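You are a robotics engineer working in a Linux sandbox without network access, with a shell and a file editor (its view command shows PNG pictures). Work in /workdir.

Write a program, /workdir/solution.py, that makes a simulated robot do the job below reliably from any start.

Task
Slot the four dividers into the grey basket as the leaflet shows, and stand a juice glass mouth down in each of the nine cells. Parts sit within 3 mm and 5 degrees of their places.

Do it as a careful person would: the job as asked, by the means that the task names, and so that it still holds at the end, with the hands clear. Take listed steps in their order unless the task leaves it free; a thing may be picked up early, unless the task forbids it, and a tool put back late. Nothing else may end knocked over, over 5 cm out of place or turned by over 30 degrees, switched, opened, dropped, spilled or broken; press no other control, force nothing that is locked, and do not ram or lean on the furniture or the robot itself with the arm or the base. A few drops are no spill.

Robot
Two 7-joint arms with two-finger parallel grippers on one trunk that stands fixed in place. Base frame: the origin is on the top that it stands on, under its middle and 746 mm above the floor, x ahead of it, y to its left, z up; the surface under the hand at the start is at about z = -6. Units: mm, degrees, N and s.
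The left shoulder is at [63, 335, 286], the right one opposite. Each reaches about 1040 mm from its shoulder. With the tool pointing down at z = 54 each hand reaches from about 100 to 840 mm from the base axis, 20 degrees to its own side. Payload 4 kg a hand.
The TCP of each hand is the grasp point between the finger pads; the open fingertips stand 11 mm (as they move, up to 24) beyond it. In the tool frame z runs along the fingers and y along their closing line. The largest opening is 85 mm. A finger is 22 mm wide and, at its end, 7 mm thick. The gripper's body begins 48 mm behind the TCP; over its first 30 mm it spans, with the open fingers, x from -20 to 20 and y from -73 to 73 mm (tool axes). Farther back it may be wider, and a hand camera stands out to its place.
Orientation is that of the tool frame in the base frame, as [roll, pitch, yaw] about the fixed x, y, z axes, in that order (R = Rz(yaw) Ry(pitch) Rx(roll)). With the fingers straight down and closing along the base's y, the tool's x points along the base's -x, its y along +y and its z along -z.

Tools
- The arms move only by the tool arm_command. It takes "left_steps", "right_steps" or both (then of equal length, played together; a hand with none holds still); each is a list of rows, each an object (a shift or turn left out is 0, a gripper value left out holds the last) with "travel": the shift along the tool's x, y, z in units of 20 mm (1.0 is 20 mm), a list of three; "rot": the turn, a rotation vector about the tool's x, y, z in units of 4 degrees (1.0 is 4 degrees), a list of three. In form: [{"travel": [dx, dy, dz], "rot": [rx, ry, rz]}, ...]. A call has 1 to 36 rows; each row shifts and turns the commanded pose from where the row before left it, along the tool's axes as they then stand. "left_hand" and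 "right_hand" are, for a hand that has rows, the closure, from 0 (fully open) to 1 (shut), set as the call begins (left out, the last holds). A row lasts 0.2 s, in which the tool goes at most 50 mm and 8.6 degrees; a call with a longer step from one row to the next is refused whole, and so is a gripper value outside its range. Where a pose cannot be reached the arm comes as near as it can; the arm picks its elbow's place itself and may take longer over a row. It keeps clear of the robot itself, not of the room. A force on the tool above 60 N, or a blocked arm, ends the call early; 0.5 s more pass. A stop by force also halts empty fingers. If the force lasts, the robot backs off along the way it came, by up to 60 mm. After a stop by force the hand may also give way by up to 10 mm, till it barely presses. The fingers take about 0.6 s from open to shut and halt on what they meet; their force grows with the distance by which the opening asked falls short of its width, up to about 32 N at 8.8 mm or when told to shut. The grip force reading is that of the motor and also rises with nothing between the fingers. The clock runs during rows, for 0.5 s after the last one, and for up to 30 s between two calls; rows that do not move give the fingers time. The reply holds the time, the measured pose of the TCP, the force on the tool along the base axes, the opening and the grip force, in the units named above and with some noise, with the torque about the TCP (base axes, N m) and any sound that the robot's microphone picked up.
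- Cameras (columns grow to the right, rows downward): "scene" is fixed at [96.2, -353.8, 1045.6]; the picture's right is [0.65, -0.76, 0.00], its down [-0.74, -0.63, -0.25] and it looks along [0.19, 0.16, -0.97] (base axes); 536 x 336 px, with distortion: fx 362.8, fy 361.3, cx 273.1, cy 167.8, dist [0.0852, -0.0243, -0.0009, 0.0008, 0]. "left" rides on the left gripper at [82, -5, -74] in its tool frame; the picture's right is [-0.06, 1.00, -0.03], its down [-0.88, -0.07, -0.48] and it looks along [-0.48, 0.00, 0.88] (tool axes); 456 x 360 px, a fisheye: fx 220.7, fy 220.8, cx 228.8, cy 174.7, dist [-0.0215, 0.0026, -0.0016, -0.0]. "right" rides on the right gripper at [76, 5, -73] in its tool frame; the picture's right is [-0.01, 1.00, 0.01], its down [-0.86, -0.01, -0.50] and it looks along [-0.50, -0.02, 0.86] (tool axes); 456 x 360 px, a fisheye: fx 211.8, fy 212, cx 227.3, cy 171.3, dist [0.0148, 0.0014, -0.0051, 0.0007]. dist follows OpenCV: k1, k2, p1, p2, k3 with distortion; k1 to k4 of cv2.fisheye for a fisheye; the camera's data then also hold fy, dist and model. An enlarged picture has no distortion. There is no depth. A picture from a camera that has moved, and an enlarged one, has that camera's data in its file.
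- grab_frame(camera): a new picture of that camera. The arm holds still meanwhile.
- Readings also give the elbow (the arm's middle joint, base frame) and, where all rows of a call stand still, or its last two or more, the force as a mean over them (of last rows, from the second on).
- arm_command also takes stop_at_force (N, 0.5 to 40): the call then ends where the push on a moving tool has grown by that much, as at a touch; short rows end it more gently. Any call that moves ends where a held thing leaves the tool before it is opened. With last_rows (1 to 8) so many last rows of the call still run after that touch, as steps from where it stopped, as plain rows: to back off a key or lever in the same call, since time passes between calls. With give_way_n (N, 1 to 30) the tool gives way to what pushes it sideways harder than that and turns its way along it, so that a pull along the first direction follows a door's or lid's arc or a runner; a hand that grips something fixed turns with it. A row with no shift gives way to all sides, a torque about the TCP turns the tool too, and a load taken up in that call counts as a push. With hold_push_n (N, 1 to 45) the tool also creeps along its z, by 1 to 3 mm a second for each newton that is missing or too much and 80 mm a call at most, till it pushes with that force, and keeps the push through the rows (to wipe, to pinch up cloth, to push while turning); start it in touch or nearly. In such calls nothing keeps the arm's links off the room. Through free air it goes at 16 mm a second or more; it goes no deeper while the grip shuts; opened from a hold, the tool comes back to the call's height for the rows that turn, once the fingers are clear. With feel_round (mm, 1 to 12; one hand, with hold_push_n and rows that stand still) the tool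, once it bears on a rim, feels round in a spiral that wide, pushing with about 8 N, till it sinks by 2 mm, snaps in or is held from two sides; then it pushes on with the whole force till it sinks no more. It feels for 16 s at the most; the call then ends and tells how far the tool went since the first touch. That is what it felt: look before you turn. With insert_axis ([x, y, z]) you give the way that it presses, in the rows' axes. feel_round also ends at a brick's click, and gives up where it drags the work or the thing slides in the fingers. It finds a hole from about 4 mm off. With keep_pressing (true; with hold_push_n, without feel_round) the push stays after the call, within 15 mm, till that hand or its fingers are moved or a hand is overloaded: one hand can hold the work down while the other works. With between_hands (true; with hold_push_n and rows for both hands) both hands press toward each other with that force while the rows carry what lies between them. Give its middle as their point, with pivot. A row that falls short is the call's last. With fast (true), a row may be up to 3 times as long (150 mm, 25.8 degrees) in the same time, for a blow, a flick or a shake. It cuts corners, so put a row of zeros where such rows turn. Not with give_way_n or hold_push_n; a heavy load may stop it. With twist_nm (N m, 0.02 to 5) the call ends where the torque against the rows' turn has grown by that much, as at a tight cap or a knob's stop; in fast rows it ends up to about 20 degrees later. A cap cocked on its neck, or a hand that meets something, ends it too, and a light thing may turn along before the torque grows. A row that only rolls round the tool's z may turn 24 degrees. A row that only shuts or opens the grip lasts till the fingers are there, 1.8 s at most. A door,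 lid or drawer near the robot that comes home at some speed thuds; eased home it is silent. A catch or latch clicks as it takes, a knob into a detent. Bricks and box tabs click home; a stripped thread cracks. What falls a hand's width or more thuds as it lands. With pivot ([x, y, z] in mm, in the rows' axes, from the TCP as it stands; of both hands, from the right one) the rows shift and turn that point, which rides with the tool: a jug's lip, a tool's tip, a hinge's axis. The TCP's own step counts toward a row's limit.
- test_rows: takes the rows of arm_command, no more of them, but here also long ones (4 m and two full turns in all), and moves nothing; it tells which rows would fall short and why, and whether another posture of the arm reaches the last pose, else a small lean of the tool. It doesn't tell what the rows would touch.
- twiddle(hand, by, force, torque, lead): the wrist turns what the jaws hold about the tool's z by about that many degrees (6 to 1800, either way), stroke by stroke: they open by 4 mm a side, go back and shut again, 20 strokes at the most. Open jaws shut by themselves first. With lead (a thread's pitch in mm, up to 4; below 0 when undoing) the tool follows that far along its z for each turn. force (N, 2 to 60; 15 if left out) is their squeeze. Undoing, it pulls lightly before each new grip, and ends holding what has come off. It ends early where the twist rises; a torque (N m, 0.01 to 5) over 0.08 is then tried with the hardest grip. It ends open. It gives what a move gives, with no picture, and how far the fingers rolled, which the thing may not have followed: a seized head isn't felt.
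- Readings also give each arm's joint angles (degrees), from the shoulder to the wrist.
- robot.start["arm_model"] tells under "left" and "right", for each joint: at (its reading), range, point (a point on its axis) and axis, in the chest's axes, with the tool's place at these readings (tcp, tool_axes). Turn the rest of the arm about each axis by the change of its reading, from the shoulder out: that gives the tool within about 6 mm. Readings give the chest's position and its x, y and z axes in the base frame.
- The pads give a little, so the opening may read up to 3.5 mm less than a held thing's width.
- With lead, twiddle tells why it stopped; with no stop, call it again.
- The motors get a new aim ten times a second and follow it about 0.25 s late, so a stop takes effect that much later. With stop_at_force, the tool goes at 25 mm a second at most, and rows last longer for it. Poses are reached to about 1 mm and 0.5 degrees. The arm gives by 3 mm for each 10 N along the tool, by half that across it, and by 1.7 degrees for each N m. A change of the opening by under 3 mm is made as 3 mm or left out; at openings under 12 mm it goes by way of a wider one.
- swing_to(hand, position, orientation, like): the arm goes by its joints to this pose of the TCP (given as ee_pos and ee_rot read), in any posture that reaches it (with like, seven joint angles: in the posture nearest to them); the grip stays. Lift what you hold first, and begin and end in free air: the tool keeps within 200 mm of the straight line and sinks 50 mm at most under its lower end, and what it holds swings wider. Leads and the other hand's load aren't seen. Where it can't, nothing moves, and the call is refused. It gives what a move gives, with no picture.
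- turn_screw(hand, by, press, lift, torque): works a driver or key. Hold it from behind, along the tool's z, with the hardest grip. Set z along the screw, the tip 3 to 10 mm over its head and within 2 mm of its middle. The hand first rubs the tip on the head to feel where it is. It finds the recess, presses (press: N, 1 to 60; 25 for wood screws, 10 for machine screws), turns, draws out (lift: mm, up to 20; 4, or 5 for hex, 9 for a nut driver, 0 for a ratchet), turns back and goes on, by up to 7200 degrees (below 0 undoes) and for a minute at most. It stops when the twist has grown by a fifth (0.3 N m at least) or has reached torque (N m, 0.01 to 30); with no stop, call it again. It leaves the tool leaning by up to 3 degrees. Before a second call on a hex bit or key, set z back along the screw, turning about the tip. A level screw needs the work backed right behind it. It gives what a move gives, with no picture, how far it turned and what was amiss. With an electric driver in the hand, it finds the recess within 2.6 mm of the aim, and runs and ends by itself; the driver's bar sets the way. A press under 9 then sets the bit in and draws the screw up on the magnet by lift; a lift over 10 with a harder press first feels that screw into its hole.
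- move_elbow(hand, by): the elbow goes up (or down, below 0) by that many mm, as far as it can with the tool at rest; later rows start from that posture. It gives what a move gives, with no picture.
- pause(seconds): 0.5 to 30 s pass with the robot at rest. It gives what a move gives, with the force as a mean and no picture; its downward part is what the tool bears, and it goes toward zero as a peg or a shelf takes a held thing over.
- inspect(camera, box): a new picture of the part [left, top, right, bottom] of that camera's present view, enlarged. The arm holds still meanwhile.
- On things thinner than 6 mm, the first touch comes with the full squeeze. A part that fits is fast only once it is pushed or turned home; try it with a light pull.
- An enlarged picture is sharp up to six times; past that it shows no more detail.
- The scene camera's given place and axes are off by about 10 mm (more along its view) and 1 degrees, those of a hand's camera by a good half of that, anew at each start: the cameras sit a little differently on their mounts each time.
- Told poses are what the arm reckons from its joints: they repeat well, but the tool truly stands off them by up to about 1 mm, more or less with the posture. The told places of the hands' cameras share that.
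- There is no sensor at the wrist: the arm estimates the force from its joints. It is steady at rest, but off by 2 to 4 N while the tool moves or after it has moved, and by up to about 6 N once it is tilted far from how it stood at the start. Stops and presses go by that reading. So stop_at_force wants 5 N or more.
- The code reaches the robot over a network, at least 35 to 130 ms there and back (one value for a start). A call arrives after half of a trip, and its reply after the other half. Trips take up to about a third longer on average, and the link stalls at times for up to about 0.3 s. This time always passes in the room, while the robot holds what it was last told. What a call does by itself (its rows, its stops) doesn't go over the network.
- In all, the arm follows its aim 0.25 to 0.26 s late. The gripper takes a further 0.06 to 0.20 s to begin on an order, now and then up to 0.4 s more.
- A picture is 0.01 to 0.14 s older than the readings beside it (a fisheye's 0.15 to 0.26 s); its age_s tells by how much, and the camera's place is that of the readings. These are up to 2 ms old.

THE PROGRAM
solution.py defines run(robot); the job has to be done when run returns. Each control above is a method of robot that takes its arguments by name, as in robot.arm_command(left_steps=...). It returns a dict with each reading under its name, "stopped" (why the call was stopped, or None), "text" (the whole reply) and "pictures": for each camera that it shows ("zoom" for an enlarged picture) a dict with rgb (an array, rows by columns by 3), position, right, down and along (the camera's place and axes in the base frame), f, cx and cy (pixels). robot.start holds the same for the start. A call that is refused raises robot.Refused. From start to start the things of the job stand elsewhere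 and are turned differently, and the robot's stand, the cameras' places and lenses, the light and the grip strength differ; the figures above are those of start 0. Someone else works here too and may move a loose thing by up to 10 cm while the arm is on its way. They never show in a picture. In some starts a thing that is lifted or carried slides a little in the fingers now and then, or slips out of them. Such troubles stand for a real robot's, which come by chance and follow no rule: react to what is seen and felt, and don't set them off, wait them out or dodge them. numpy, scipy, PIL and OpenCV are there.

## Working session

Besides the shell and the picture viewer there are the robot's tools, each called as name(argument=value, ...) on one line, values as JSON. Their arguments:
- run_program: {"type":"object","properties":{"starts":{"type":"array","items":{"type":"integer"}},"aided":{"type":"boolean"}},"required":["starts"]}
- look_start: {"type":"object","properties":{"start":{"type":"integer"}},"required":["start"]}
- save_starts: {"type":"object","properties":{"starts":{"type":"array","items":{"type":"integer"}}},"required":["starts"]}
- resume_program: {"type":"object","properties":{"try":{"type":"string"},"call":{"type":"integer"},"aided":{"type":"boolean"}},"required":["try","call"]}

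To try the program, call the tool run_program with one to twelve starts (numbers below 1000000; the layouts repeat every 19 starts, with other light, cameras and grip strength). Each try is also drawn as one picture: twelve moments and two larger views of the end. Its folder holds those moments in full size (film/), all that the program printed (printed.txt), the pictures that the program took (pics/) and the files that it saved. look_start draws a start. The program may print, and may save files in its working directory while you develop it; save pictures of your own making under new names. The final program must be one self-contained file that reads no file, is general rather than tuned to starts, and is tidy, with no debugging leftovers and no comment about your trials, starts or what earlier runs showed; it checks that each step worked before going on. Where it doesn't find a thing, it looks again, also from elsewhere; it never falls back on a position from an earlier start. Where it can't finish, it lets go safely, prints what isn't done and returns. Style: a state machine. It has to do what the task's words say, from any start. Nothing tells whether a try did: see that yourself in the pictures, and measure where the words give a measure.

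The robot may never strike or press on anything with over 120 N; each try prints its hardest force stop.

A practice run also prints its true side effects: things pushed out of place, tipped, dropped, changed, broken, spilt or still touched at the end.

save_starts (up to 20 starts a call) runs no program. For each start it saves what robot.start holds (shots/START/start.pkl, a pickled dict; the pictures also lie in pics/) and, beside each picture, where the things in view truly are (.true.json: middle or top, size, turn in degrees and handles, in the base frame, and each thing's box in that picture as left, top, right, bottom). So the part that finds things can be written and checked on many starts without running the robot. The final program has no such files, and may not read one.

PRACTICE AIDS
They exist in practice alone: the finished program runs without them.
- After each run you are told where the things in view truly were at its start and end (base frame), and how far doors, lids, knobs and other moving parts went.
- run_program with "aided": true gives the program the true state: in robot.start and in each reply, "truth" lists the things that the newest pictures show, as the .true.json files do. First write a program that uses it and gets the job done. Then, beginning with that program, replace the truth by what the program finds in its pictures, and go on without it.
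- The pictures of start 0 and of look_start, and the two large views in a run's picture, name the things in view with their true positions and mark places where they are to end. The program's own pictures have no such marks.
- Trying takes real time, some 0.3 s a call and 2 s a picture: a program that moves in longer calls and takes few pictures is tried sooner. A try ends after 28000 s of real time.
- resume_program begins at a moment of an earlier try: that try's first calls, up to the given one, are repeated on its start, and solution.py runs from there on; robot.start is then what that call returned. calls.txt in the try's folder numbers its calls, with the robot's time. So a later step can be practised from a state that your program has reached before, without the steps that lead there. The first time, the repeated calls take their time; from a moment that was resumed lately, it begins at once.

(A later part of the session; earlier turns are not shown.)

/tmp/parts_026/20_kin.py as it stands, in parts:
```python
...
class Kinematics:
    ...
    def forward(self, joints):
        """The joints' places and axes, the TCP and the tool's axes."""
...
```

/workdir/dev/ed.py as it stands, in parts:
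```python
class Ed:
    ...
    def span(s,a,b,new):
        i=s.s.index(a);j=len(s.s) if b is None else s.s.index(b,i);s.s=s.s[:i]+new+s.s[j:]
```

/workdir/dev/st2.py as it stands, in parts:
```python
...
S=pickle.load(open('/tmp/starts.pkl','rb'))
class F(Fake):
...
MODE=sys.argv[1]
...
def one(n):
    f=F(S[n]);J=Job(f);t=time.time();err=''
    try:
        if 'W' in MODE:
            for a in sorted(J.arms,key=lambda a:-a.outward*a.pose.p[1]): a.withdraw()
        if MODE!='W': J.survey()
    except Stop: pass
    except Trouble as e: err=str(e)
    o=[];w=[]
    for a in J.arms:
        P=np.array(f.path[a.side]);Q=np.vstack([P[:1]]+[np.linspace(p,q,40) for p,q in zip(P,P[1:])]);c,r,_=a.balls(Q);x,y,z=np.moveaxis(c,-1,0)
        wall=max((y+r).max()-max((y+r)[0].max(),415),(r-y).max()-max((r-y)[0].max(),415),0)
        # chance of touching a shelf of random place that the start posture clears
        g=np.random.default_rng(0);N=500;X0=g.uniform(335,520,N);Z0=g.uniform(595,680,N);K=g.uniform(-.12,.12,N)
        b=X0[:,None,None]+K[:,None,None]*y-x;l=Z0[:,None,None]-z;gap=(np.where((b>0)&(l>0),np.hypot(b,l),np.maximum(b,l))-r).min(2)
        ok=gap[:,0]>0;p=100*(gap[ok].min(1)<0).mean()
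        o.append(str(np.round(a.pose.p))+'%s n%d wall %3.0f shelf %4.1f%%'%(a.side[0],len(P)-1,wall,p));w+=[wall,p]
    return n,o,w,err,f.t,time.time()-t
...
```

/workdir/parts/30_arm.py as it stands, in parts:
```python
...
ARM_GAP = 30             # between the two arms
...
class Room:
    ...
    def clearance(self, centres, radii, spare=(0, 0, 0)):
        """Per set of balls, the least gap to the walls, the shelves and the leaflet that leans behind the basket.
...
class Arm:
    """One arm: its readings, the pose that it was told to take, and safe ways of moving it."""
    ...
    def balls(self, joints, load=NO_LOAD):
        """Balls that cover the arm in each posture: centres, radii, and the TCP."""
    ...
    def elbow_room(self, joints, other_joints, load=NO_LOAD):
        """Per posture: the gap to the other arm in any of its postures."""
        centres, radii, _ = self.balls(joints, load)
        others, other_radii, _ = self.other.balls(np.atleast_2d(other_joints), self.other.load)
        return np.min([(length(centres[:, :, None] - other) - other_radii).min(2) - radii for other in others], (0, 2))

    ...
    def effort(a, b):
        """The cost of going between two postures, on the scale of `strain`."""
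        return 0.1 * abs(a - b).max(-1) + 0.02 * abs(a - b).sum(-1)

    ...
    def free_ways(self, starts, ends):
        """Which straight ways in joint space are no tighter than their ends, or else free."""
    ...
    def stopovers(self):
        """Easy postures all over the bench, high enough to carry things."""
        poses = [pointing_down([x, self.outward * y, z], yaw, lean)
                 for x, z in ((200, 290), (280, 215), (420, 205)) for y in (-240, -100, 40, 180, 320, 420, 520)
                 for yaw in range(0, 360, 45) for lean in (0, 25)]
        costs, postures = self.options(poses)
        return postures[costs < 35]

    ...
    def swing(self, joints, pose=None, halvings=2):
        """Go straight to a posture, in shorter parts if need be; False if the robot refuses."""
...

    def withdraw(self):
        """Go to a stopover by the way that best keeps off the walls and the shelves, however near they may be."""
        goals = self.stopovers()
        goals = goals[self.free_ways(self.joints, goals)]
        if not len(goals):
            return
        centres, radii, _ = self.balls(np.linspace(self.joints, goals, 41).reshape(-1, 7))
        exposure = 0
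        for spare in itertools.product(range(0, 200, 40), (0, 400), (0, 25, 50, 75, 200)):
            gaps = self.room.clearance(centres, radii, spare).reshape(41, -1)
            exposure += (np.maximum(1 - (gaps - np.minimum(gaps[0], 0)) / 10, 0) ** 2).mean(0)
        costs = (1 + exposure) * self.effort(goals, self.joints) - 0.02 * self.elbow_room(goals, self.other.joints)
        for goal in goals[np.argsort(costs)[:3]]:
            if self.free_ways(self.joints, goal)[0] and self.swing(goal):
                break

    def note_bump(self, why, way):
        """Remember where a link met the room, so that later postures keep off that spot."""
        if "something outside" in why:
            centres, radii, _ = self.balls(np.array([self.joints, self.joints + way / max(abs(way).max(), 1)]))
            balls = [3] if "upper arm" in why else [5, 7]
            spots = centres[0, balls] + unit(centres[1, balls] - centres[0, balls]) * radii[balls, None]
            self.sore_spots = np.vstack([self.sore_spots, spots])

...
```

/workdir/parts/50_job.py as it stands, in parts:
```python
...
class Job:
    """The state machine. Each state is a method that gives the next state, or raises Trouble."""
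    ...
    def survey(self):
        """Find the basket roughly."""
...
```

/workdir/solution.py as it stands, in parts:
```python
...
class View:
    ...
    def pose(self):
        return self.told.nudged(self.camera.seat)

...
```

```bash
cd /workdir && cat > dev/st3.py <<'EOF'
import sys;sys.argv=['x','WS']
from st2 import *
for n in (2,59):
    f=F(S[n]);J=Job(f);L,R=J.arms;print(R.joints,L.joints);J.withdraw();print(R.joints,R.balls(R.joints[None])[0][0,3],L.joints,L.balls(L.joints[None])[0][0,3])
    _fr=Arm.follow_route
    def fr(s,j,p=None):
        r=_fr(s,j,p);print('  route',s.side,j,s.balls(j[None])[2][0],'gap',s.elbow_room(j[None],s.other.joints),r,flush=True);return r
    Arm.follow_route=fr
    try: J.survey()
    except (Trouble,Stop) as e: print(repr(e))
    Arm.follow_route=_fr
print(R.kinematics.limits)
EOF
time python3 dev/st3.py
```

```text
[ -93.1    5.8  -29.6   94.2    2.9   80.8 -116.8] [ 26.3  31.5 -17.6  82.4   9.8  67.6 134.9]
[-118.4  -56.4  -27.7  125.9  -23.8  105.8 -129.6] [222.1 -17.5 516.3] [ 45.6  30.9 -27.3  86.2  14.9  66.5 149.4] [214.1 181.4 648.3]
  route right [ -46.5  -27.7  -25.2  126.   -11.6   79.7 -154. ] [ 200. -320.  290.] gap [114.7] False
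  route right [-23.1 -24.2 -14.5 126.2  -6.   77.3 146.2] [ 200. -320.  290.] gap [120.2] False
  route right [-23.1 -24.2 -14.5 126.2  -6.   77.3 -33.8] [ 200. -320.  290.] gap [120.2] False
  route right [ -69.1   -9.4  -61.1  128.8   -9.9   56.2 -121.1] [ 280. -320.  215.] gap [102.4] False
  route right [ -87.6  -20.1  -67.7  128.7  -21.3   61.  -148. ] [ 280. -320.  215.] gap [92.7] False
  route right [-69.1  -9.4 -61.1 128.8  -9.9  56.2  58.9] [ 280. -320.  215.] gap [100.1] False
  route right [-46.5 -27.7 -25.2 126.  -11.6  79.7 116. ] [ 200. -320.  290.] gap [83.2] False
  route right [-87.6 -20.1 -67.7 128.7 -21.3  61.   77. ] [ 280. -320.  215.] gap [96.2] False
  route right [ -46.5  -27.7  -25.2  126.   -11.6   79.7 -154. ] [ 200. -320.  290.] gap [114.7] False
  route right [-23.1 -24.2 -14.5 126.2  -6.   77.3 146.2] [ 200. -320.  290.] gap [120.2] False
  route right [-23.1 -24.2 -14.5 126.2  -6.   77.3 -33.8] [ 200. -320.  290.] gap [120.2] False
  route right [ -69.1   -9.4  -61.1  128.8   -9.9   56.2 -121.1] [ 280. -320.  215.] gap [102.4] False
  route right [ -87.6  -20.1  -67.7  128.7  -21.3   61.  -148. ] [ 280. -320.  215.] gap [92.7] False
  route right [-69.1  -9.4 -61.1 128.8  -9.9  56.2  58.9] [ 280. -320.  215.] gap [100.1] False
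  route right [-46.5 -27.7 -25.2 126.  -11.6  79.7 116. ] [ 200. -320.  290.] gap [83.2] False
  route right [-87.6 -20.1 -67.7 128.7 -21.3  61.   77. ] [ 280. -320.  215.] gap [96.2] False
  route right [ -46.5  -27.7  -25.2  126.   -11.6   79.7 -154. ] [ 200. -320.  290.] gap [114.7] False
  route right [-23.1 -24.2 -14.5 126.2  -6.   77.3 146.2] [ 200. -320.  290.] gap [120.2] False
  route right [-23.1 -24.2 -14.5 126.2  -6.   77.3 -33.8] [ 200. -320.  290.] gap [120.2] False
  route right [ -69.1   -9.4  -61.1  128.8   -9.9   56.2 -121.1] [ 280. -320.  215.] gap [102.4] False
  route right [ -87.6  -20.1  -67.7  128.7  -21.3   61.  -148. ] [ 280. -320.  215.] gap [92.7] False
  route right [-69.1  -9.4 -61.1 128.8  -9.9  56.2  58.9] [ 280. -320.  215.] gap [100.1] False
  route right [-46.5 -27.7 -25.2 126.  -11.6  79.7 116. ] [ 200. -320.  290.] gap [83.2] False
  route right [-87.6 -20.1 -67.7 128.7 -21.3  61.   77. ] [ 280. -320.  215.] gap [96.2] False
  route right [ -46.5  -27.7  -25.2  126.   -11.6   79.7 -154. ] [ 200. -320.  290.] gap [114.7] False
  route right [-23.1 -24.2 -14.5 126.2  -6.   77.3 146.2] [ 200. -320.  290.] gap [120.2] False
  route right [-23.1 -24.2 -14.5 126.2  -6.   77.3 -33.8] [ 200. -320.  290.] gap [120.2] False
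  route right [ -69.1   -9.4  -61.1  128.8   -9.9   56.2 -121.1] [ 280. -320.  215.] gap [102.4] False
  route right [ -87.6  -20.1  -67.7  128.7  -21.3   61.  -148. ] [ 280. -320.  215.] gap [92.7] False
  route right [-69.1  -9.4 -61.1 128.8  -9.9  56.2  58.9] [ 280. -320.  215.] gap [100.1] False
  route right [-46.5 -27.7 -25.2 126.  -11.6  79.7 116. ] [ 200. -320.  290.] gap [83.2] False
  route right [-87.6 -20.1 -67.7 128.7 -21.3  61.   77. ] [ 280. -320.  215.] gap [96.2] False
  route right [ -46.5  -27.7  -25.2  126.   -11.6   79.7 -154. ] [ 200. -320.  290.] gap [114.7] False
  route right [-23.1 -24.2 -14.5 126.2  -6.   77.3 146.2] [ 200. -320.  290.] gap [120.2] False
  route right [-23.1 -24.2 -14.5 126.2  -6.   77.3 -33.8] [ 200. -320.  290.] gap [120.2] False
  route right [ -69.1   -9.4  -61.1  128.8   -9.9   56.2 -121.1] [ 280. -320.  215.] gap [102.4] False
  route right [ -87.6  -20.1  -67.7  128.7  -21.3   61.  -148. ] [ 280. -320.  215.] gap [92.7] False
  route right [-69.1  -9.4 -61.1 128.8  -9.9  56.2  58.9] [ 280. -320.  215.] gap [100.1] False
  route right [-46.5 -27.7 -25.2 126.  -11.6  79.7 116. ] [ 200. -320.  290.] gap [83.2] False
  route right [-87.6 -20.1 -67.7 128.7 -21.3  61.   77. ] [ 280. -320.  215.] gap [96.2] False
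Trouble('the left arm finds no safe way to [235. 110. 300.]')
[ -90.     5.6  -26.    94.6    2.4   80.5 -116.3] [ 25.5  21.7 -24.8  92.1   9.6  68.3 127.8]
[-118.4  -56.4  -27.8  125.9  -23.8  105.8 -129.7] [222.1 -17.6 516.3] [ 18.1  19.2 -44.5 108.   15.6  59.1 110.9] [189.8 295.  684.6]
  route right [-23.2 -24.1 -14.5 126.2  -6.   77.3  56.2] [ 200. -320.  290.] gap [219.3] False
  route right [-46.6 -27.7 -25.3 125.9 -11.6  79.6 116. ] [ 200. -320.  290.] gap [208.8] False
  route right [-46.6 -27.7 -25.3 125.9 -11.6  79.6  26. ] [ 200. -320.  290.] gap [237.4] False
  route right [ -23.2  -24.1  -14.5  126.2   -6.    77.3 -123.8] [ 200. -320.  290.] gap [259.6] False
  route right [-46.6 -27.7 -25.3 125.9 -11.7  79.7 161. ] [ 200. -320.  290.] gap [242.9] False
  route right [134.1  29.  160.5 127.3  -9.5  80.4  75.2] [ 200. -320.  290.] gap [219.3] False
  route right [-65.5 -32.8 -31.3 125.8 -16.5  83.4 130.4] [ 200. -320.  290.] gap [208.8] False
  route right [-69.3  -9.4 -61.2 128.7  -9.9  56.3 -31.1] [ 280. -320.  215.] gap [231.] False
  route right [-23.2 -24.1 -14.5 126.2  -6.   77.3  56.2] [ 200. -320.  290.] gap [219.3] False
  route right [-46.6 -27.7 -25.3 125.9 -11.6  79.6 116. ] [ 200. -320.  290.] gap [208.8] False
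  route right [-46.6 -27.7 -25.3 125.9 -11.6  79.6  26. ] [ 200. -320.  290.] gap [237.4] False
  route right [ -23.2  -24.1  -14.5  126.2   -6.    77.3 -123.8] [ 200. -320.  290.] gap [259.6] False
  route right [-46.6 -27.7 -25.3 125.9 -11.7  79.7 161. ] [ 200. -320.  290.] gap [242.9] False
  route right [134.1  29.  160.5 127.3  -9.5  80.4  75.2] [ 200. -320.  290.] gap [219.3] False
  route right [-65.5 -32.8 -31.3 125.8 -16.5  83.4 130.4] [ 200. -320.  290.] gap [208.8] False
  route right [-69.3  -9.4 -61.2 128.7  -9.9  56.3 -31.1] [ 280. -320.  215.] gap [231.] False
  route right [-23.2 -24.1 -14.5 126.2  -6.   77.3  56.2] [ 200. -320.  290.] gap [219.3] False
  route right [-46.6 -27.7 -25.3 125.9 -11.6  79.6 116. ] [ 200. -320.  290.] gap [208.8] False
  route right [-46.6 -27.7 -25.3 125.9 -11.6  79.6  26. ] [ 200. -320.  290.] gap [237.4] False
  route right [ -23.2  -24.1  -14.5  126.2   -6.    77.3 -123.8] [ 200. -320.  290.] gap [259.6] False
  route right [-46.6 -27.7 -25.3 125.9 -11.7  79.7 161. ] [ 200. -320.  290.] gap [242.9] False
  route right [134.1  29.  160.5 127.3  -9.5  80.4  75.2] [ 200. -320.  290.] gap [219.3] False
  route right [-65.5 -32.8 -31.3 125.8 -16.5  83.4 130.4] [ 200. -320.  290.] gap [208.8] False
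  route right [-69.3  -9.4 -61.2 128.7  -9.9  56.3 -31.1] [ 280. -320.  215.] gap [231.] False
  route right [-23.2 -24.1 -14.5 126.2  -6.   77.3  56.2] [ 200. -320.  290.] gap [219.3] False
  route right [-46.6 -27.7 -25.3 125.9 -11.6  79.6 116. ] [ 200. -320.  290.] gap [208.8] False
  route right [-46.6 -27.7 -25.3 125.9 -11.6  79.6  26. ] [ 200. -320.  290.] gap [237.4] False
  route right [ -23.2  -24.1  -14.5  126.2   -6.    77.3 -123.8] [ 200. -320.  290.] gap [259.6] False
  route right [-46.6 -27.7 -25.3 125.9 -11.7  79.7 161. ] [ 200. -320.  290.] gap [242.9] False
  route right [134.1  29.  160.5 127.3  -9.5  80.4  75.2] [ 200. -320.  290.] gap [219.3] False
  route right [-65.5 -32.8 -31.3 125.8 -16.5  83.4 130.4] [ 200. -320.  290.] gap [208.8] False
  route right [-69.3  -9.4 -61.2 128.7  -9.9  56.3 -31.1] [ 280. -320.  215.] gap [231.] False
  route right [-23.2 -24.1 -14.5 126.2  -6.   77.3  56.2] [ 200. -320.  290.] gap [219.3] False
  route right [-46.6 -27.7 -25.3 125.9 -11.6  79.6 116. ] [ 200. -320.  290.] gap [208.8] False
  route right [-46.6 -27.7 -25.3 125.9 -11.6  79.6  26. ] [ 200. -320.  290.] gap [237.4] False
  route right [ -23.2  -24.1  -14.5  126.2   -6.    77.3 -123.8] [ 200. -320.  290.] gap [259.6] False
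  route right [-46.6 -27.7 -25.3 125.9 -11.7  79.7 161. ] [ 200. -320.  290.] gap [242.9] False
  route right [134.1  29.  160.5 127.3  -9.5  80.4  75.2] [ 200. -320.  290.] gap [219.3] False
  route right [-65.5 -32.8 -31.3 125.8 -16.5  83.4 130.4] [ 200. -320.  290.] gap [208.8] False
  route right [-69.3  -9.4 -61.2 128.7  -9.9  56.3 -31.1] [ 280. -320.  215.] gap [231.] False
  route right [-23.2 -24.1 -14.5 126.2  -6.   77.3  56.2] [ 200. -320.  290.] gap [219.3] False
  route right [-46.6 -27.7 -25.3 125.9 -11.6  79.6 116. ] [ 200. -320.  290.] gap [208.8] False
  route right [-46.6 -27.7 -25.3 125.9 -11.6  79.6  26. ] [ 200. -320.  290.] gap [237.4] False
  route right [ -23.2  -24.1  -14.5  126.2   -6.    77.3 -123.8] [ 200. -320.  290.] gap [259.6] False
  route right [-46.6 -27.7 -25.3 125.9 -11.7  79.7 161. ] [ 200. -320.  290.] gap [242.9] False
  route right [134.1  29.  160.5 127.3  -9.5  80.4  75.2] [ 200. -320.  290.] gap [219.3] False
  route right [-65.5 -32.8 -31.3 125.8 -16.5  83.4 130.4] [ 200. -320.  290.] gap [208.8] False
  route right [-69.3  -9.4 -61.2 128.7  -9.9  56.3 -31.1] [ 280. -320.  215.] gap [231.] False
Trouble('the left arm finds no safe way to [235. 110. 300.]')
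[[-175.  175.]
 [-126.  126.]
 [-175.  175.]
 [   2.  145.]
 [-175.  175.]
 [-117.  117.]
 [-175.  175.]]
real	1m37.180s
user	1m25.158s
sys	0m11.815s
```

```bash
cd /workdir && python3 - <<'EOF'
import sys;sys.path.append('dev')
from ed import Ed
with Ed('parts/30_arm.py') as e:
    e.r('''        goals = goals[self.free_ways(self.joints, goals)]
''','''        elbow_aside = self.outward * self.kinematics.forward(goals)[0][:, 3, 1] > 200
        goals = goals[elbow_aside & self.free_ways(self.joints, goals)]
''')
EOF
./mk.sh final; time python3 dev/st2.py WS
```

```text
1537 solution.py
Still running in the background as job /tmp/bash_jobs.1000/afe4ec59ddd3 (pid 11442).
```

```bash
cat /tmp/bash_jobs.1000/afe4ec59ddd3/std*; cd /workdir; cat > dev/blk.py <<'EOF'


class Spy:
    def __init__(s, r): s.r = r; s.start = r.start; s.Refused = r.Refused; s.refusals = 0
    def __getattr__(s, n):
        f = getattr(s.r, n)
        def g(**k):
            try:
                o = f(**k)
            except s.r.Refused as e:
                s.refusals += 1; raise
            for l in o['text'].split('\n'):
                if 'leant' in l or 'stopped' in l or 'touch' in l: print(l)
            return o
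        return g


def run(robot):
    s = Spy(robot); j = Job(s)
    for f in (j.withdraw, j.survey):
        try: f()
        except Trouble as t: print(t)
        print([a.pose.p.round().tolist() for a in j.arms], s.refusals)
EOF
cat parts/[1-5]*.py dev/blk.py > solution.py
```

```text
real	18m16.204s
user	34m5.136s
sys	0m52.711s
1537 solution.py
2 2 [200. 320. 290.]l n4 wall   0 shelf  0.2% [ 235. -110.  300.]r n5 wall   0 shelf  4.8% 
3 3 [200. 320. 290.]l n5 wall   0 shelf  0.0% [ 235. -110.  300.]r n5 wall   0 shelf  2.3% 
6 6 [200. 320. 290.]l n4 wall   0 shelf  0.0% [ 235. -110.  300.]r n5 wall   0 shelf  1.0% 
11 11 [200. 320. 290.]l n4 wall   0 shelf  0.0% [ 235. -110.  300.]r n5 wall   0 shelf  2.9% 
6 25 [200. 320. 290.]l n4 wall   0 shelf  0.0% [ 235. -110.  300.]r n5 wall   0 shelf  1.1% 
12 31 [200. 320. 290.]l n4 wall   0 shelf  0.0% [ 235. -110.  300.]r n5 wall   0 shelf  1.0% 
6 44 [200. 320. 290.]l n4 wall   0 shelf  0.0% [ 235. -110.  300.]r n5 wall   0 shelf  1.6% 
13 51 [235. 110. 300.]l n8 wall   0 shelf  7.7% [ 200. -320.  290.]r n4 wall   0 shelf  0.0% 
2 59 [200. 320. 290.]l n4 wall   0 shelf  0.0% [ 235. -110.  300.]r n5 wall   0 shelf  4.8% 
7 64 [200. 320. 290.]l n4 wall   0 shelf  0.0% [ 235. -110.  300.]r n5 wall   0 shelf  2.2% 
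18 75 [200. 320. 290.]l n4 wall   0 shelf  0.0% [ 235. -110.  300.]r n5 wall   0 shelf  0.0% 
3 915 [200. 320. 290.]l n4 wall   0 shelf  0.0% [ 235. -110.  300.]r n5 wall   0 shelf  2.8% 
88 [0.0, 0.12, 0.0, 0.31, 34.49, 24.39]
```

run_program(starts=[75,56,51,59,914,906], aided=true)

```text
start 75: the program ran to its end; ended at 38 s after 13 calls; force stops 0; side effects: none; picture: runs/030_start75/film.png
truly, at the start (base frame, mm): glass basket middle [348.0, -63.0, 29.0], turned -91.0 degrees; long divider middle [431.0, 224.0, 30.0], turned -96.0 degrees; long divider middle [356.0, 232.0, 30.0], turned 84.0 degrees; cross divider middle [281.0, 239.0, 30.0], turned -96.0 degrees; cross divider middle [507.0, 217.0, 30.0], turned 84.0 degrees; juice glass middle [439.0, -236.0, 47.0], turned 162.0 degrees; juice glass middle [457.0, -332.0, 47.0], turned -69.0 degrees; juice glass middle [458.0, -434.0, 47.0], turned 173.0 degrees; juice glass middle [326.0, -252.0, 47.0], turned -42.0 degrees; juice glass middle [331.0, -338.0, 47.0], turned 163.0 degrees; juice glass middle [338.0, -431.0, 47.0], turned -162.0 degrees; juice glass middle [231.0, -277.0, 47.0], turned -113.0 degrees; juice glass middle [251.0, -365.0, 47.0], turned 115.0 degrees; juice glass middle [253.0, -438.0, 47.0], turned 2.0 degrees; draining tray middle [350.0, -343.0, 6.0], turned -83.0 degrees; glass basket leaflet middle [687.0, -41.0, 127.0], turned -98.0 degrees
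truly, at the end (base frame, mm): glass basket middle [348.0, -63.0, 29.0], turned -91.0 degrees; long divider middle [431.0, 224.0, 30.0], turned -96.0 degrees; long divider middle [356.0, 232.0, 30.0], turned 84.0 degrees; cross divider middle [281.0, 239.0, 30.0], turned -96.0 degrees; cross divider middle [507.0, 217.0, 30.0], turned 84.0 degrees; juice glass middle [439.0, -236.0, 47.0], turned 162.0 degrees; juice glass middle [457.0, -332.0, 47.0], turned -69.0 degrees; juice glass middle [458.0, -434.0, 47.0], turned 173.0 degrees; juice glass middle [326.0, -252.0, 47.0], turned -42.0 degrees; juice glass middle [331.0, -338.0, 47.0], turned 163.0 degrees; juice glass middle [338.0, -431.0, 47.0], turned -162.0 degrees; juice glass middle [231.0, -277.0, 47.0], turned -113.0 degrees; juice glass middle [251.0, -365.0, 47.0], turned 115.0 degrees; juice glass middle [253.0, -438.0, 47.0], turned 2.0 degrees; divider tray middle [394.0, 228.0, 11.0], turned -96.0 degrees; draining tray middle [350.0, -343.0, 6.0], turned -83.0 degrees
[[280.0, 40.0, 215.0], [279.0, -320.0, 215.0]] 0
[[200.0, 320.0, 290.0], [235.0, -110.0, 300.0]] 0

start 56: the program ran to its end; ended at 61 s after 13 calls; force stops 0; side effects: none; picture: runs/030_start56/film.png
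truly, at the start (base frame, mm): glass basket middle [348.0, -63.0, 29.0], turned -91.0 degrees; long divider middle [431.0, 224.0, 30.0], turned -96.0 degrees; long divider middle [356.0, 232.0, 30.0], turned 84.0 degrees; cross divider middle [281.0, 239.0, 30.0], turned -96.0 degrees; cross divider middle [507.0, 217.0, 30.0], turned 84.0 degrees; juice glass middle [439.0, -236.0, 47.0], turned 162.0 degrees; juice glass middle [457.0, -332.0, 47.0], turned -69.0 degrees; juice glass middle [458.0, -434.0, 47.0], turned 173.0 degrees; juice glass middle [326.0, -252.0, 47.0], turned -42.0 degrees; juice glass middle [331.0, -338.0, 47.0], turned 163.0 degrees; juice glass middle [338.0, -431.0, 47.0], turned -162.0 degrees; juice glass middle [231.0, -277.0, 47.0], turned -113.0 degrees; juice glass middle [251.0, -365.0, 47.0], turned 115.0 degrees; juice glass middle [253.0, -438.0, 47.0], turned 2.0 degrees; draining tray middle [350.0, -343.0, 6.0], turned -83.0 degrees; glass basket leaflet middle [687.0, -41.0, 127.0], turned -98.0 degrees
truly, at the end (base frame, mm): glass basket middle [348.0, -63.0, 29.0], turned -91.0 degrees; long divider middle [431.0, 224.0, 30.0], turned -96.0 degrees; long divider middle [356.0, 232.0, 30.0], turned 84.0 degrees; cross divider middle [281.0, 239.0, 30.0], turned -96.0 degrees; cross divider middle [507.0, 217.0, 30.0], turned 84.0 degrees; juice glass middle [439.0, -236.0, 47.0], turned 162.0 degrees; juice glass middle [457.0, -332.0, 47.0], turned -69.0 degrees; juice glass middle [458.0, -434.0, 47.0], turned 173.0 degrees; juice glass middle [326.0, -252.0, 47.0], turned -42.0 degrees; juice glass middle [331.0, -338.0, 47.0], turned 163.0 degrees; juice glass middle [338.0, -431.0, 47.0], turned -162.0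 degrees; juice glass middle [231.0, -277.0, 47.0], turned -113.0 degrees; juice glass middle [251.0, -365.0, 47.0], turned 115.0 degrees; juice glass middle [253.0, -438.0, 47.0], turned 2.0 degrees; divider tray middle [394.0, 228.0, 11.0], turned -96.0 degrees; draining tray middle [350.0, -343.0, 6.0], turned -83.0 degrees
[[280.0, 40.0, 216.0], [280.0, -320.0, 215.0]] 0
[[200.0, 320.0, 290.0], [235.0, -110.0, 300.0]] 0

start 51: the program ran to its end; ended at 32 s after 16 calls; force stops 0; side effects: none; picture: runs/030_start51/film.png
truly, at the start (base frame, mm): glass basket middle [356.0, -49.0, 27.0], turned -104.0 degrees; long divider middle [257.0, -332.0, 28.0], turned 78.0 degrees; long divider middle [317.0, -335.0, 28.0], turned 106.0 degrees; cross divider middle [377.0, -372.0, 28.0], turned 76.0 degrees; cross divider middle [454.0, -395.0, 28.0], turned 68.0 degrees; juice glass middle [484.0, 378.0, 44.0], turned 29.0 degrees; juice glass middle [483.0, 289.0, 44.0], turned -87.0 degrees; juice glass middle [477.0, 185.0, 44.0], turned -106.0 degrees; juice glass middle [353.0, 380.0, 44.0], turned 6.0 degrees; juice glass middle [386.0, 292.0, 44.0], turned 15.0 degrees; juice glass middle [376.0, 173.0, 44.0], turned -19.0 degrees; juice glass middle [282.0, 384.0, 44.0], turned 6.0 degrees; juice glass middle [261.0, 290.0, 44.0], turned 109.0 degrees; juice glass middle [307.0, 173.0, 44.0], turned -111.0 degrees; draining tray middle [378.0, 282.0, 6.0], turned -88.0 degrees; glass basket leaflet middle [688.0, -72.0, 124.0], turned -102.0 degrees
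truly, at the end (base frame, mm): glass basket middle [356.0, -49.0, 27.0], turned -104.0 degrees; long divider middle [257.0, -332.0, 28.0], turned 78.0 degrees; long divider middle [317.0, -335.0, 28.0], turned 106.0 degrees; cross divider middle [377.0, -372.0, 28.0], turned 76.0 degrees; cross divider middle [454.0, -395.0, 28.0], turned 68.0 degrees; juice glass middle [484.0, 378.0, 44.0], turned 29.0 degrees; juice glass middle [483.0, 289.0, 44.0], turned -87.0 degrees; juice glass middle [477.0, 185.0, 44.0], turned -106.0 degrees; juice glass middle [353.0, 380.0, 44.0], turned 6.0 degrees; juice glass middle [386.0, 292.0, 44.0], turned 15.0 degrees; juice glass middle [376.0, 173.0, 44.0], turned -19.0 degrees; juice glass middle [282.0, 384.0, 44.0], turned 6.0 degrees; juice glass middle [261.0, 290.0, 44.0], turned 109.0 degrees; juice glass middle [307.0, 173.0, 44.0], turned -111.0 degrees; divider tray middle [359.0, -355.0, 10.0], turned -102.0 degrees; draining tray middle [378.0, 282.0, 6.0], turned -88.0 degrees
[[199.0, 40.0, 290.0], [340.0, -32.0, 339.0]] 3
[[235.0, 110.0, 300.0], [200.0, -320.0, 290.0]] 3

start 59: the program ran to its end; ended at 61 s after 13 calls; force stops 0; side effects: none; picture: runs/030_start59/film.png
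truly, at the start (base frame, mm): glass basket middle [282.0, -260.0, 17.0], turned -101.0 degrees; long divider middle [386.0, -542.0, 18.0], turned -99.0 degrees; long divider middle [299.0, -533.0, 18.0], turned -94.0 degrees; cross divider middle [234.0, -518.0, 18.0], turned -97.0 degrees; cross divider middle [160.0, -507.0, 18.0], turned -97.0 degrees; juice glass middle [289.0, 11.0, 35.0], turned 102.0 degrees; juice glass middle [305.0, 80.0, 35.0], turned -136.0 degrees; juice glass middle [304.0, 185.0, 35.0], turned -49.0 degrees; juice glass middle [378.0, -5.0, 35.0], turned -43.0 degrees; juice glass middle [387.0, 93.0, 35.0], turned -34.0 degrees; juice glass middle [401.0, 162.0, 35.0], turned 153.0 degrees; juice glass middle [455.0, -2.0, 35.0], turned 19.0 degrees; juice glass middle [446.0, 59.0, 35.0], turned -162.0 degrees; juice glass middle [469.0, 133.0, 35.0], turned 32.0 degrees; draining tray middle [380.0, 80.0, -3.0], turned 81.0 degrees; divider tray middle [283.0, -525.0, 1.0], turned 81.0 degrees
truly, at the end (base frame, mm): glass basket middle [282.0, -260.0, 17.0], turned -101.0 degrees; long divider middle [386.0, -542.0, 18.0], turned -99.0 degrees; long divider middle [299.0, -533.0, 18.0], turned -94.0 degrees; cross divider middle [234.0, -518.0, 18.0], turned -97.0 degrees; cross divider middle [160.0, -507.0, 18.0], turned -97.0 degrees; juice glass middle [289.0, 11.0, 35.0], turned 102.0 degrees; juice glass middle [305.0, 80.0, 35.0], turned -136.0 degrees; juice glass middle [304.0, 185.0, 35.0], turned -49.0 degrees; juice glass middle [378.0, -5.0, 35.0], turned -43.0 degrees; juice glass middle [387.0, 93.0, 35.0], turned -34.0 degrees; juice glass middle [401.0, 162.0, 35.0], turned 153.0 degrees; juice glass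 middle [455.0, -2.0, 35.0], turned 19.0 degrees; juice glass middle [446.0, 59.0, 35.0], turned -162.0 degrees; juice glass middle [469.0, 133.0, 35.0], turned 32.0 degrees; draining tray middle [380.0, 80.0, -3.0], turned 81.0 degrees
[[280.0, 40.0, 215.0], [280.0, -319.0, 214.0]] 0
[[200.0, 320.0, 290.0], [235.0, -110.0, 300.0]] 0

start 914: the program ran to its end; ended at 161 s after 61 calls; force stops 0; side effects: none; picture: runs/030_start914/film.png
truly, at the start (base frame, mm): glass basket middle [282.0, -260.0, 17.0], turned -101.0 degrees; long divider middle [386.0, -542.0, 18.0], turned -99.0 degrees; long divider middle [299.0, -533.0, 18.0], turned -94.0 degrees; cross divider middle [234.0, -518.0, 18.0], turned -97.0 degrees; cross divider middle [160.0, -507.0, 18.0], turned -97.0 degrees; juice glass middle [289.0, 11.0, 35.0], turned 102.0 degrees; juice glass middle [305.0, 80.0, 35.0], turned -136.0 degrees; juice glass middle [304.0, 185.0, 35.0], turned -49.0 degrees; juice glass middle [378.0, -5.0, 35.0], turned -43.0 degrees; juice glass middle [387.0, 93.0, 35.0], turned -34.0 degrees; juice glass middle [401.0, 162.0, 35.0], turned 153.0 degrees; juice glass middle [455.0, -2.0, 35.0], turned 19.0 degrees; juice glass middle [446.0, 59.0, 35.0], turned -162.0 degrees; juice glass middle [469.0, 133.0, 35.0], turned 32.0 degrees; draining tray middle [380.0, 80.0, -3.0], turned 81.0 degrees; glass basket leaflet middle [606.0, -321.0, 123.0], turned -97.0 degrees
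truly, at the end (base frame, mm): glass basket middle [282.0, -260.0, 17.0], turned -101.0 degrees; long divider middle [386.0, -542.0, 18.0], turned -99.0 degrees; long divider middle [299.0, -533.0, 18.0], turned -94.0 degrees; cross divider middle [234.0, -518.0, 18.0], turned -97.0 degrees; cross divider middle [160.0, -507.0, 18.0], turned -97.0 degrees; juice glass middle [289.0, 11.0, 35.0], turned 102.0 degrees; juice glass middle [305.0, 80.0, 35.0], turned -136.0 degrees; juice glass middle [304.0, 185.0, 35.0], turned -49.0 degrees; juice glass middle [378.0, -5.0, 35.0], turned -43.0 degrees; juice glass middle [387.0, 93.0, 35.0], turned -34.0 degrees; juice glass middle [401.0, 162.0, 35.0], turned 153.0 degrees; juice glass middle [455.0, -2.0, 35.0], turned 19.0 degrees; juice glass middle [446.0, 59.0, 35.0], turned -162.0 degrees; juice glass middle [469.0, 133.0, 35.0], turned 32.0 degrees; draining tray middle [380.0, 80.0, -3.0], turned 81.0 degrees
[[334.0, -71.0, 256.0], [200.0, -40.0, 290.0]] 3
[[200.0, 320.0, 290.0], [235.0, -110.0, 300.0]] 42

start 906: the program ran to its end; ended at 29 s after 13 calls; force stops 0; side effects: none; picture: runs/030_start906/film.png
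truly, at the start (base frame, mm): glass basket middle [356.0, -49.0, 27.0], turned -104.0 degrees; long divider middle [257.0, -332.0, 28.0], turned 78.0 degrees; long divider middle [317.0, -335.0, 28.0], turned 106.0 degrees; cross divider middle [377.0, -372.0, 28.0], turned 76.0 degrees; cross divider middle [454.0, -395.0, 28.0], turned 68.0 degrees; juice glass middle [484.0, 378.0, 44.0], turned 29.0 degrees; juice glass middle [483.0, 289.0, 44.0], turned -87.0 degrees; juice glass middle [477.0, 185.0, 44.0], turned -106.0 degrees; juice glass middle [353.0, 380.0, 44.0], turned 6.0 degrees; juice glass middle [386.0, 292.0, 44.0], turned 15.0 degrees; juice glass middle [376.0, 173.0, 44.0], turned -19.0 degrees; juice glass middle [282.0, 384.0, 44.0], turned 6.0 degrees; juice glass middle [261.0, 290.0, 44.0], turned 109.0 degrees; juice glass middle [307.0, 173.0, 44.0], turned -111.0 degrees; draining tray middle [378.0, 282.0, 6.0], turned -88.0 degrees; glass basket leaflet middle [688.0, -72.0, 124.0], turned -102.0 degrees
truly, at the end (base frame, mm): glass basket middle [356.0, -49.0, 27.0], turned -104.0 degrees; long divider middle [257.0, -332.0, 28.0], turned 78.0 degrees; long divider middle [317.0, -335.0, 28.0], turned 106.0 degrees; cross divider middle [377.0, -372.0, 28.0], turned 76.0 degrees; cross divider middle [454.0, -395.0, 28.0], turned 68.0 degrees; juice glass middle [484.0, 378.0, 44.0], turned 29.0 degrees; juice glass middle [483.0, 289.0, 44.0], turned -87.0 degrees; juice glass middle [477.0, 185.0, 44.0], turned -106.0 degrees; juice glass middle [353.0, 380.0, 44.0], turned 6.0 degrees; juice glass middle [386.0, 292.0, 44.0], turned 15.0 degrees; juice glass middle [376.0, 173.0, 44.0], turned -19.0 degrees; juice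 glass middle [282.0, 384.0, 44.0], turned 6.0 degrees; juice glass middle [261.0, 290.0, 44.0], turned 109.0 degrees; juice glass middle [307.0, 173.0, 44.0], turned -111.0 degrees; divider tray middle [359.0, -355.0, 10.0], turned -102.0 degrees; draining tray middle [378.0, 282.0, 6.0], turned -88.0 degrees
[[280.0, 320.0, 214.0], [280.0, -40.0, 216.0]] 0
[[235.0, 110.0, 300.0], [200.0, -320.0, 290.0]] 0
```

```bash
cd /workdir && python3 - <<'EOF'
import sys;sys.path.append('dev')
from ed import Ed
with Ed('parts/30_arm.py') as e:
    e.span('    def withdraw(self):','    def note_bump','''    def withdraw(self):
        """Go to a stopover on the arm's own side, by the way that best keeps off walls and shelves at any distance."""
        goals = self.stopovers()
        places, _, tcp, _ = self.kinematics.forward(goals)
        aside = (self.outward * places[:, 3, 1] > 200) & (self.outward * tcp[:, 1] > 0)
        apart = self.elbow_room(goals, self.other.joints) > 2 * ARM_GAP
        goals = goals[aside & apart & self.free_ways(self.joints, goals)]
        if not len(goals):
            return
        centres, radii, _ = self.balls(np.linspace(self.joints, goals, 41).reshape(-1, 7))
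        exposure = 1
        for spare in itertools.product(range(0, 200, 40), (0, 400), (0, 25, 50, 75, 200)):
            gaps = self.room.clearance(centres, radii, spare).reshape(41, -1)
            exposure += (np.maximum(1 - (gaps - np.minimum(gaps[0], 0)) / 10, 0) ** 2).mean(0)
        for goal in goals[np.argsort(exposure * self.effort(goals, self.joints))[:3]]:
            if self.free_ways(self.joints, goal)[0] and self.swing(goal):
                break

''')
with Ed('dev/st2.py') as e:
    e.r("        if MODE!='W': J.survey()","        if min(map(len,f.path.values()))<2: err='skipped'\n        if MODE!='W': J.survey()")
EOF
./mk.sh final; awk 'length>120' solution.py; time python3 dev/st2.py WS
```

```text
1538 solution.py
Still running in the background as job /tmp/bash_jobs.1000/94386715fada (pid 11783).
```

```bash
J=/tmp/bash_jobs.1000/94386715fada; for i in $(seq 110); do [ -f $J/rc ] && break; sleep 5; done; cat $J/std*
```

```text
real	20m40.668s
user	37m39.780s
sys	1m54.782s
1538 solution.py
2 2 [200. 320. 290.]l n4 wall   0 shelf  0.2% [ 235. -110.  300.]r n5 wall   0 shelf  4.8% 
3 3 [200. 320. 290.]l n5 wall   0 shelf  0.0% [ 235. -110.  300.]r n5 wall   0 shelf  2.3% 
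6 6 [200. 320. 290.]l n4 wall   0 shelf  0.0% [ 235. -110.  300.]r n5 wall   0 shelf  2.5% 
11 11 [200. 320. 290.]l n4 wall   0 shelf  0.0% [ 235. -110.  300.]r n5 wall   0 shelf  2.9% 
6 25 [200. 320. 290.]l n4 wall   0 shelf  0.0% [ 235. -110.  300.]r n5 wall   0 shelf  1.1% 
12 31 [200. 320. 290.]l n4 wall   0 shelf  0.0% [ 235. -110.  300.]r n5 wall   0 shelf  1.0% 
2 40 [200. 320. 290.]l n4 wall   0 shelf  0.0% [ 235. -110.  300.]r n5 wall   0 shelf  1.0% 
6 44 [200. 320. 290.]l n4 wall   0 shelf  0.0% [ 235. -110.  300.]r n5 wall   0 shelf  1.6% 
13 51 [200. 320. 290.]l n5 wall   0 shelf  7.7% [ 235. -110.  300.]r n5 wall   0 shelf  0.0% 
2 59 [200. 320. 290.]l n4 wall   0 shelf  0.0% [ 235. -110.  300.]r n5 wall   0 shelf  4.8% 
7 64 [200. 320. 290.]l n4 wall   0 shelf  0.0% [ 235. -110.  300.]r n5 wall   0 shelf  2.2% 
18 75 [200. 320. 290.]l n4 wall   0 shelf  0.0% [ 235. -110.  300.]r n5 wall   0 shelf  0.0% 
3 915 [200. 320. 290.]l n4 wall   0 shelf  0.0% [ 235. -110.  300.]r n5 wall   0 shelf  2.8% 
88 [0.0, 0.1, 0.0, 0.34, 34.18, 27.68]
```

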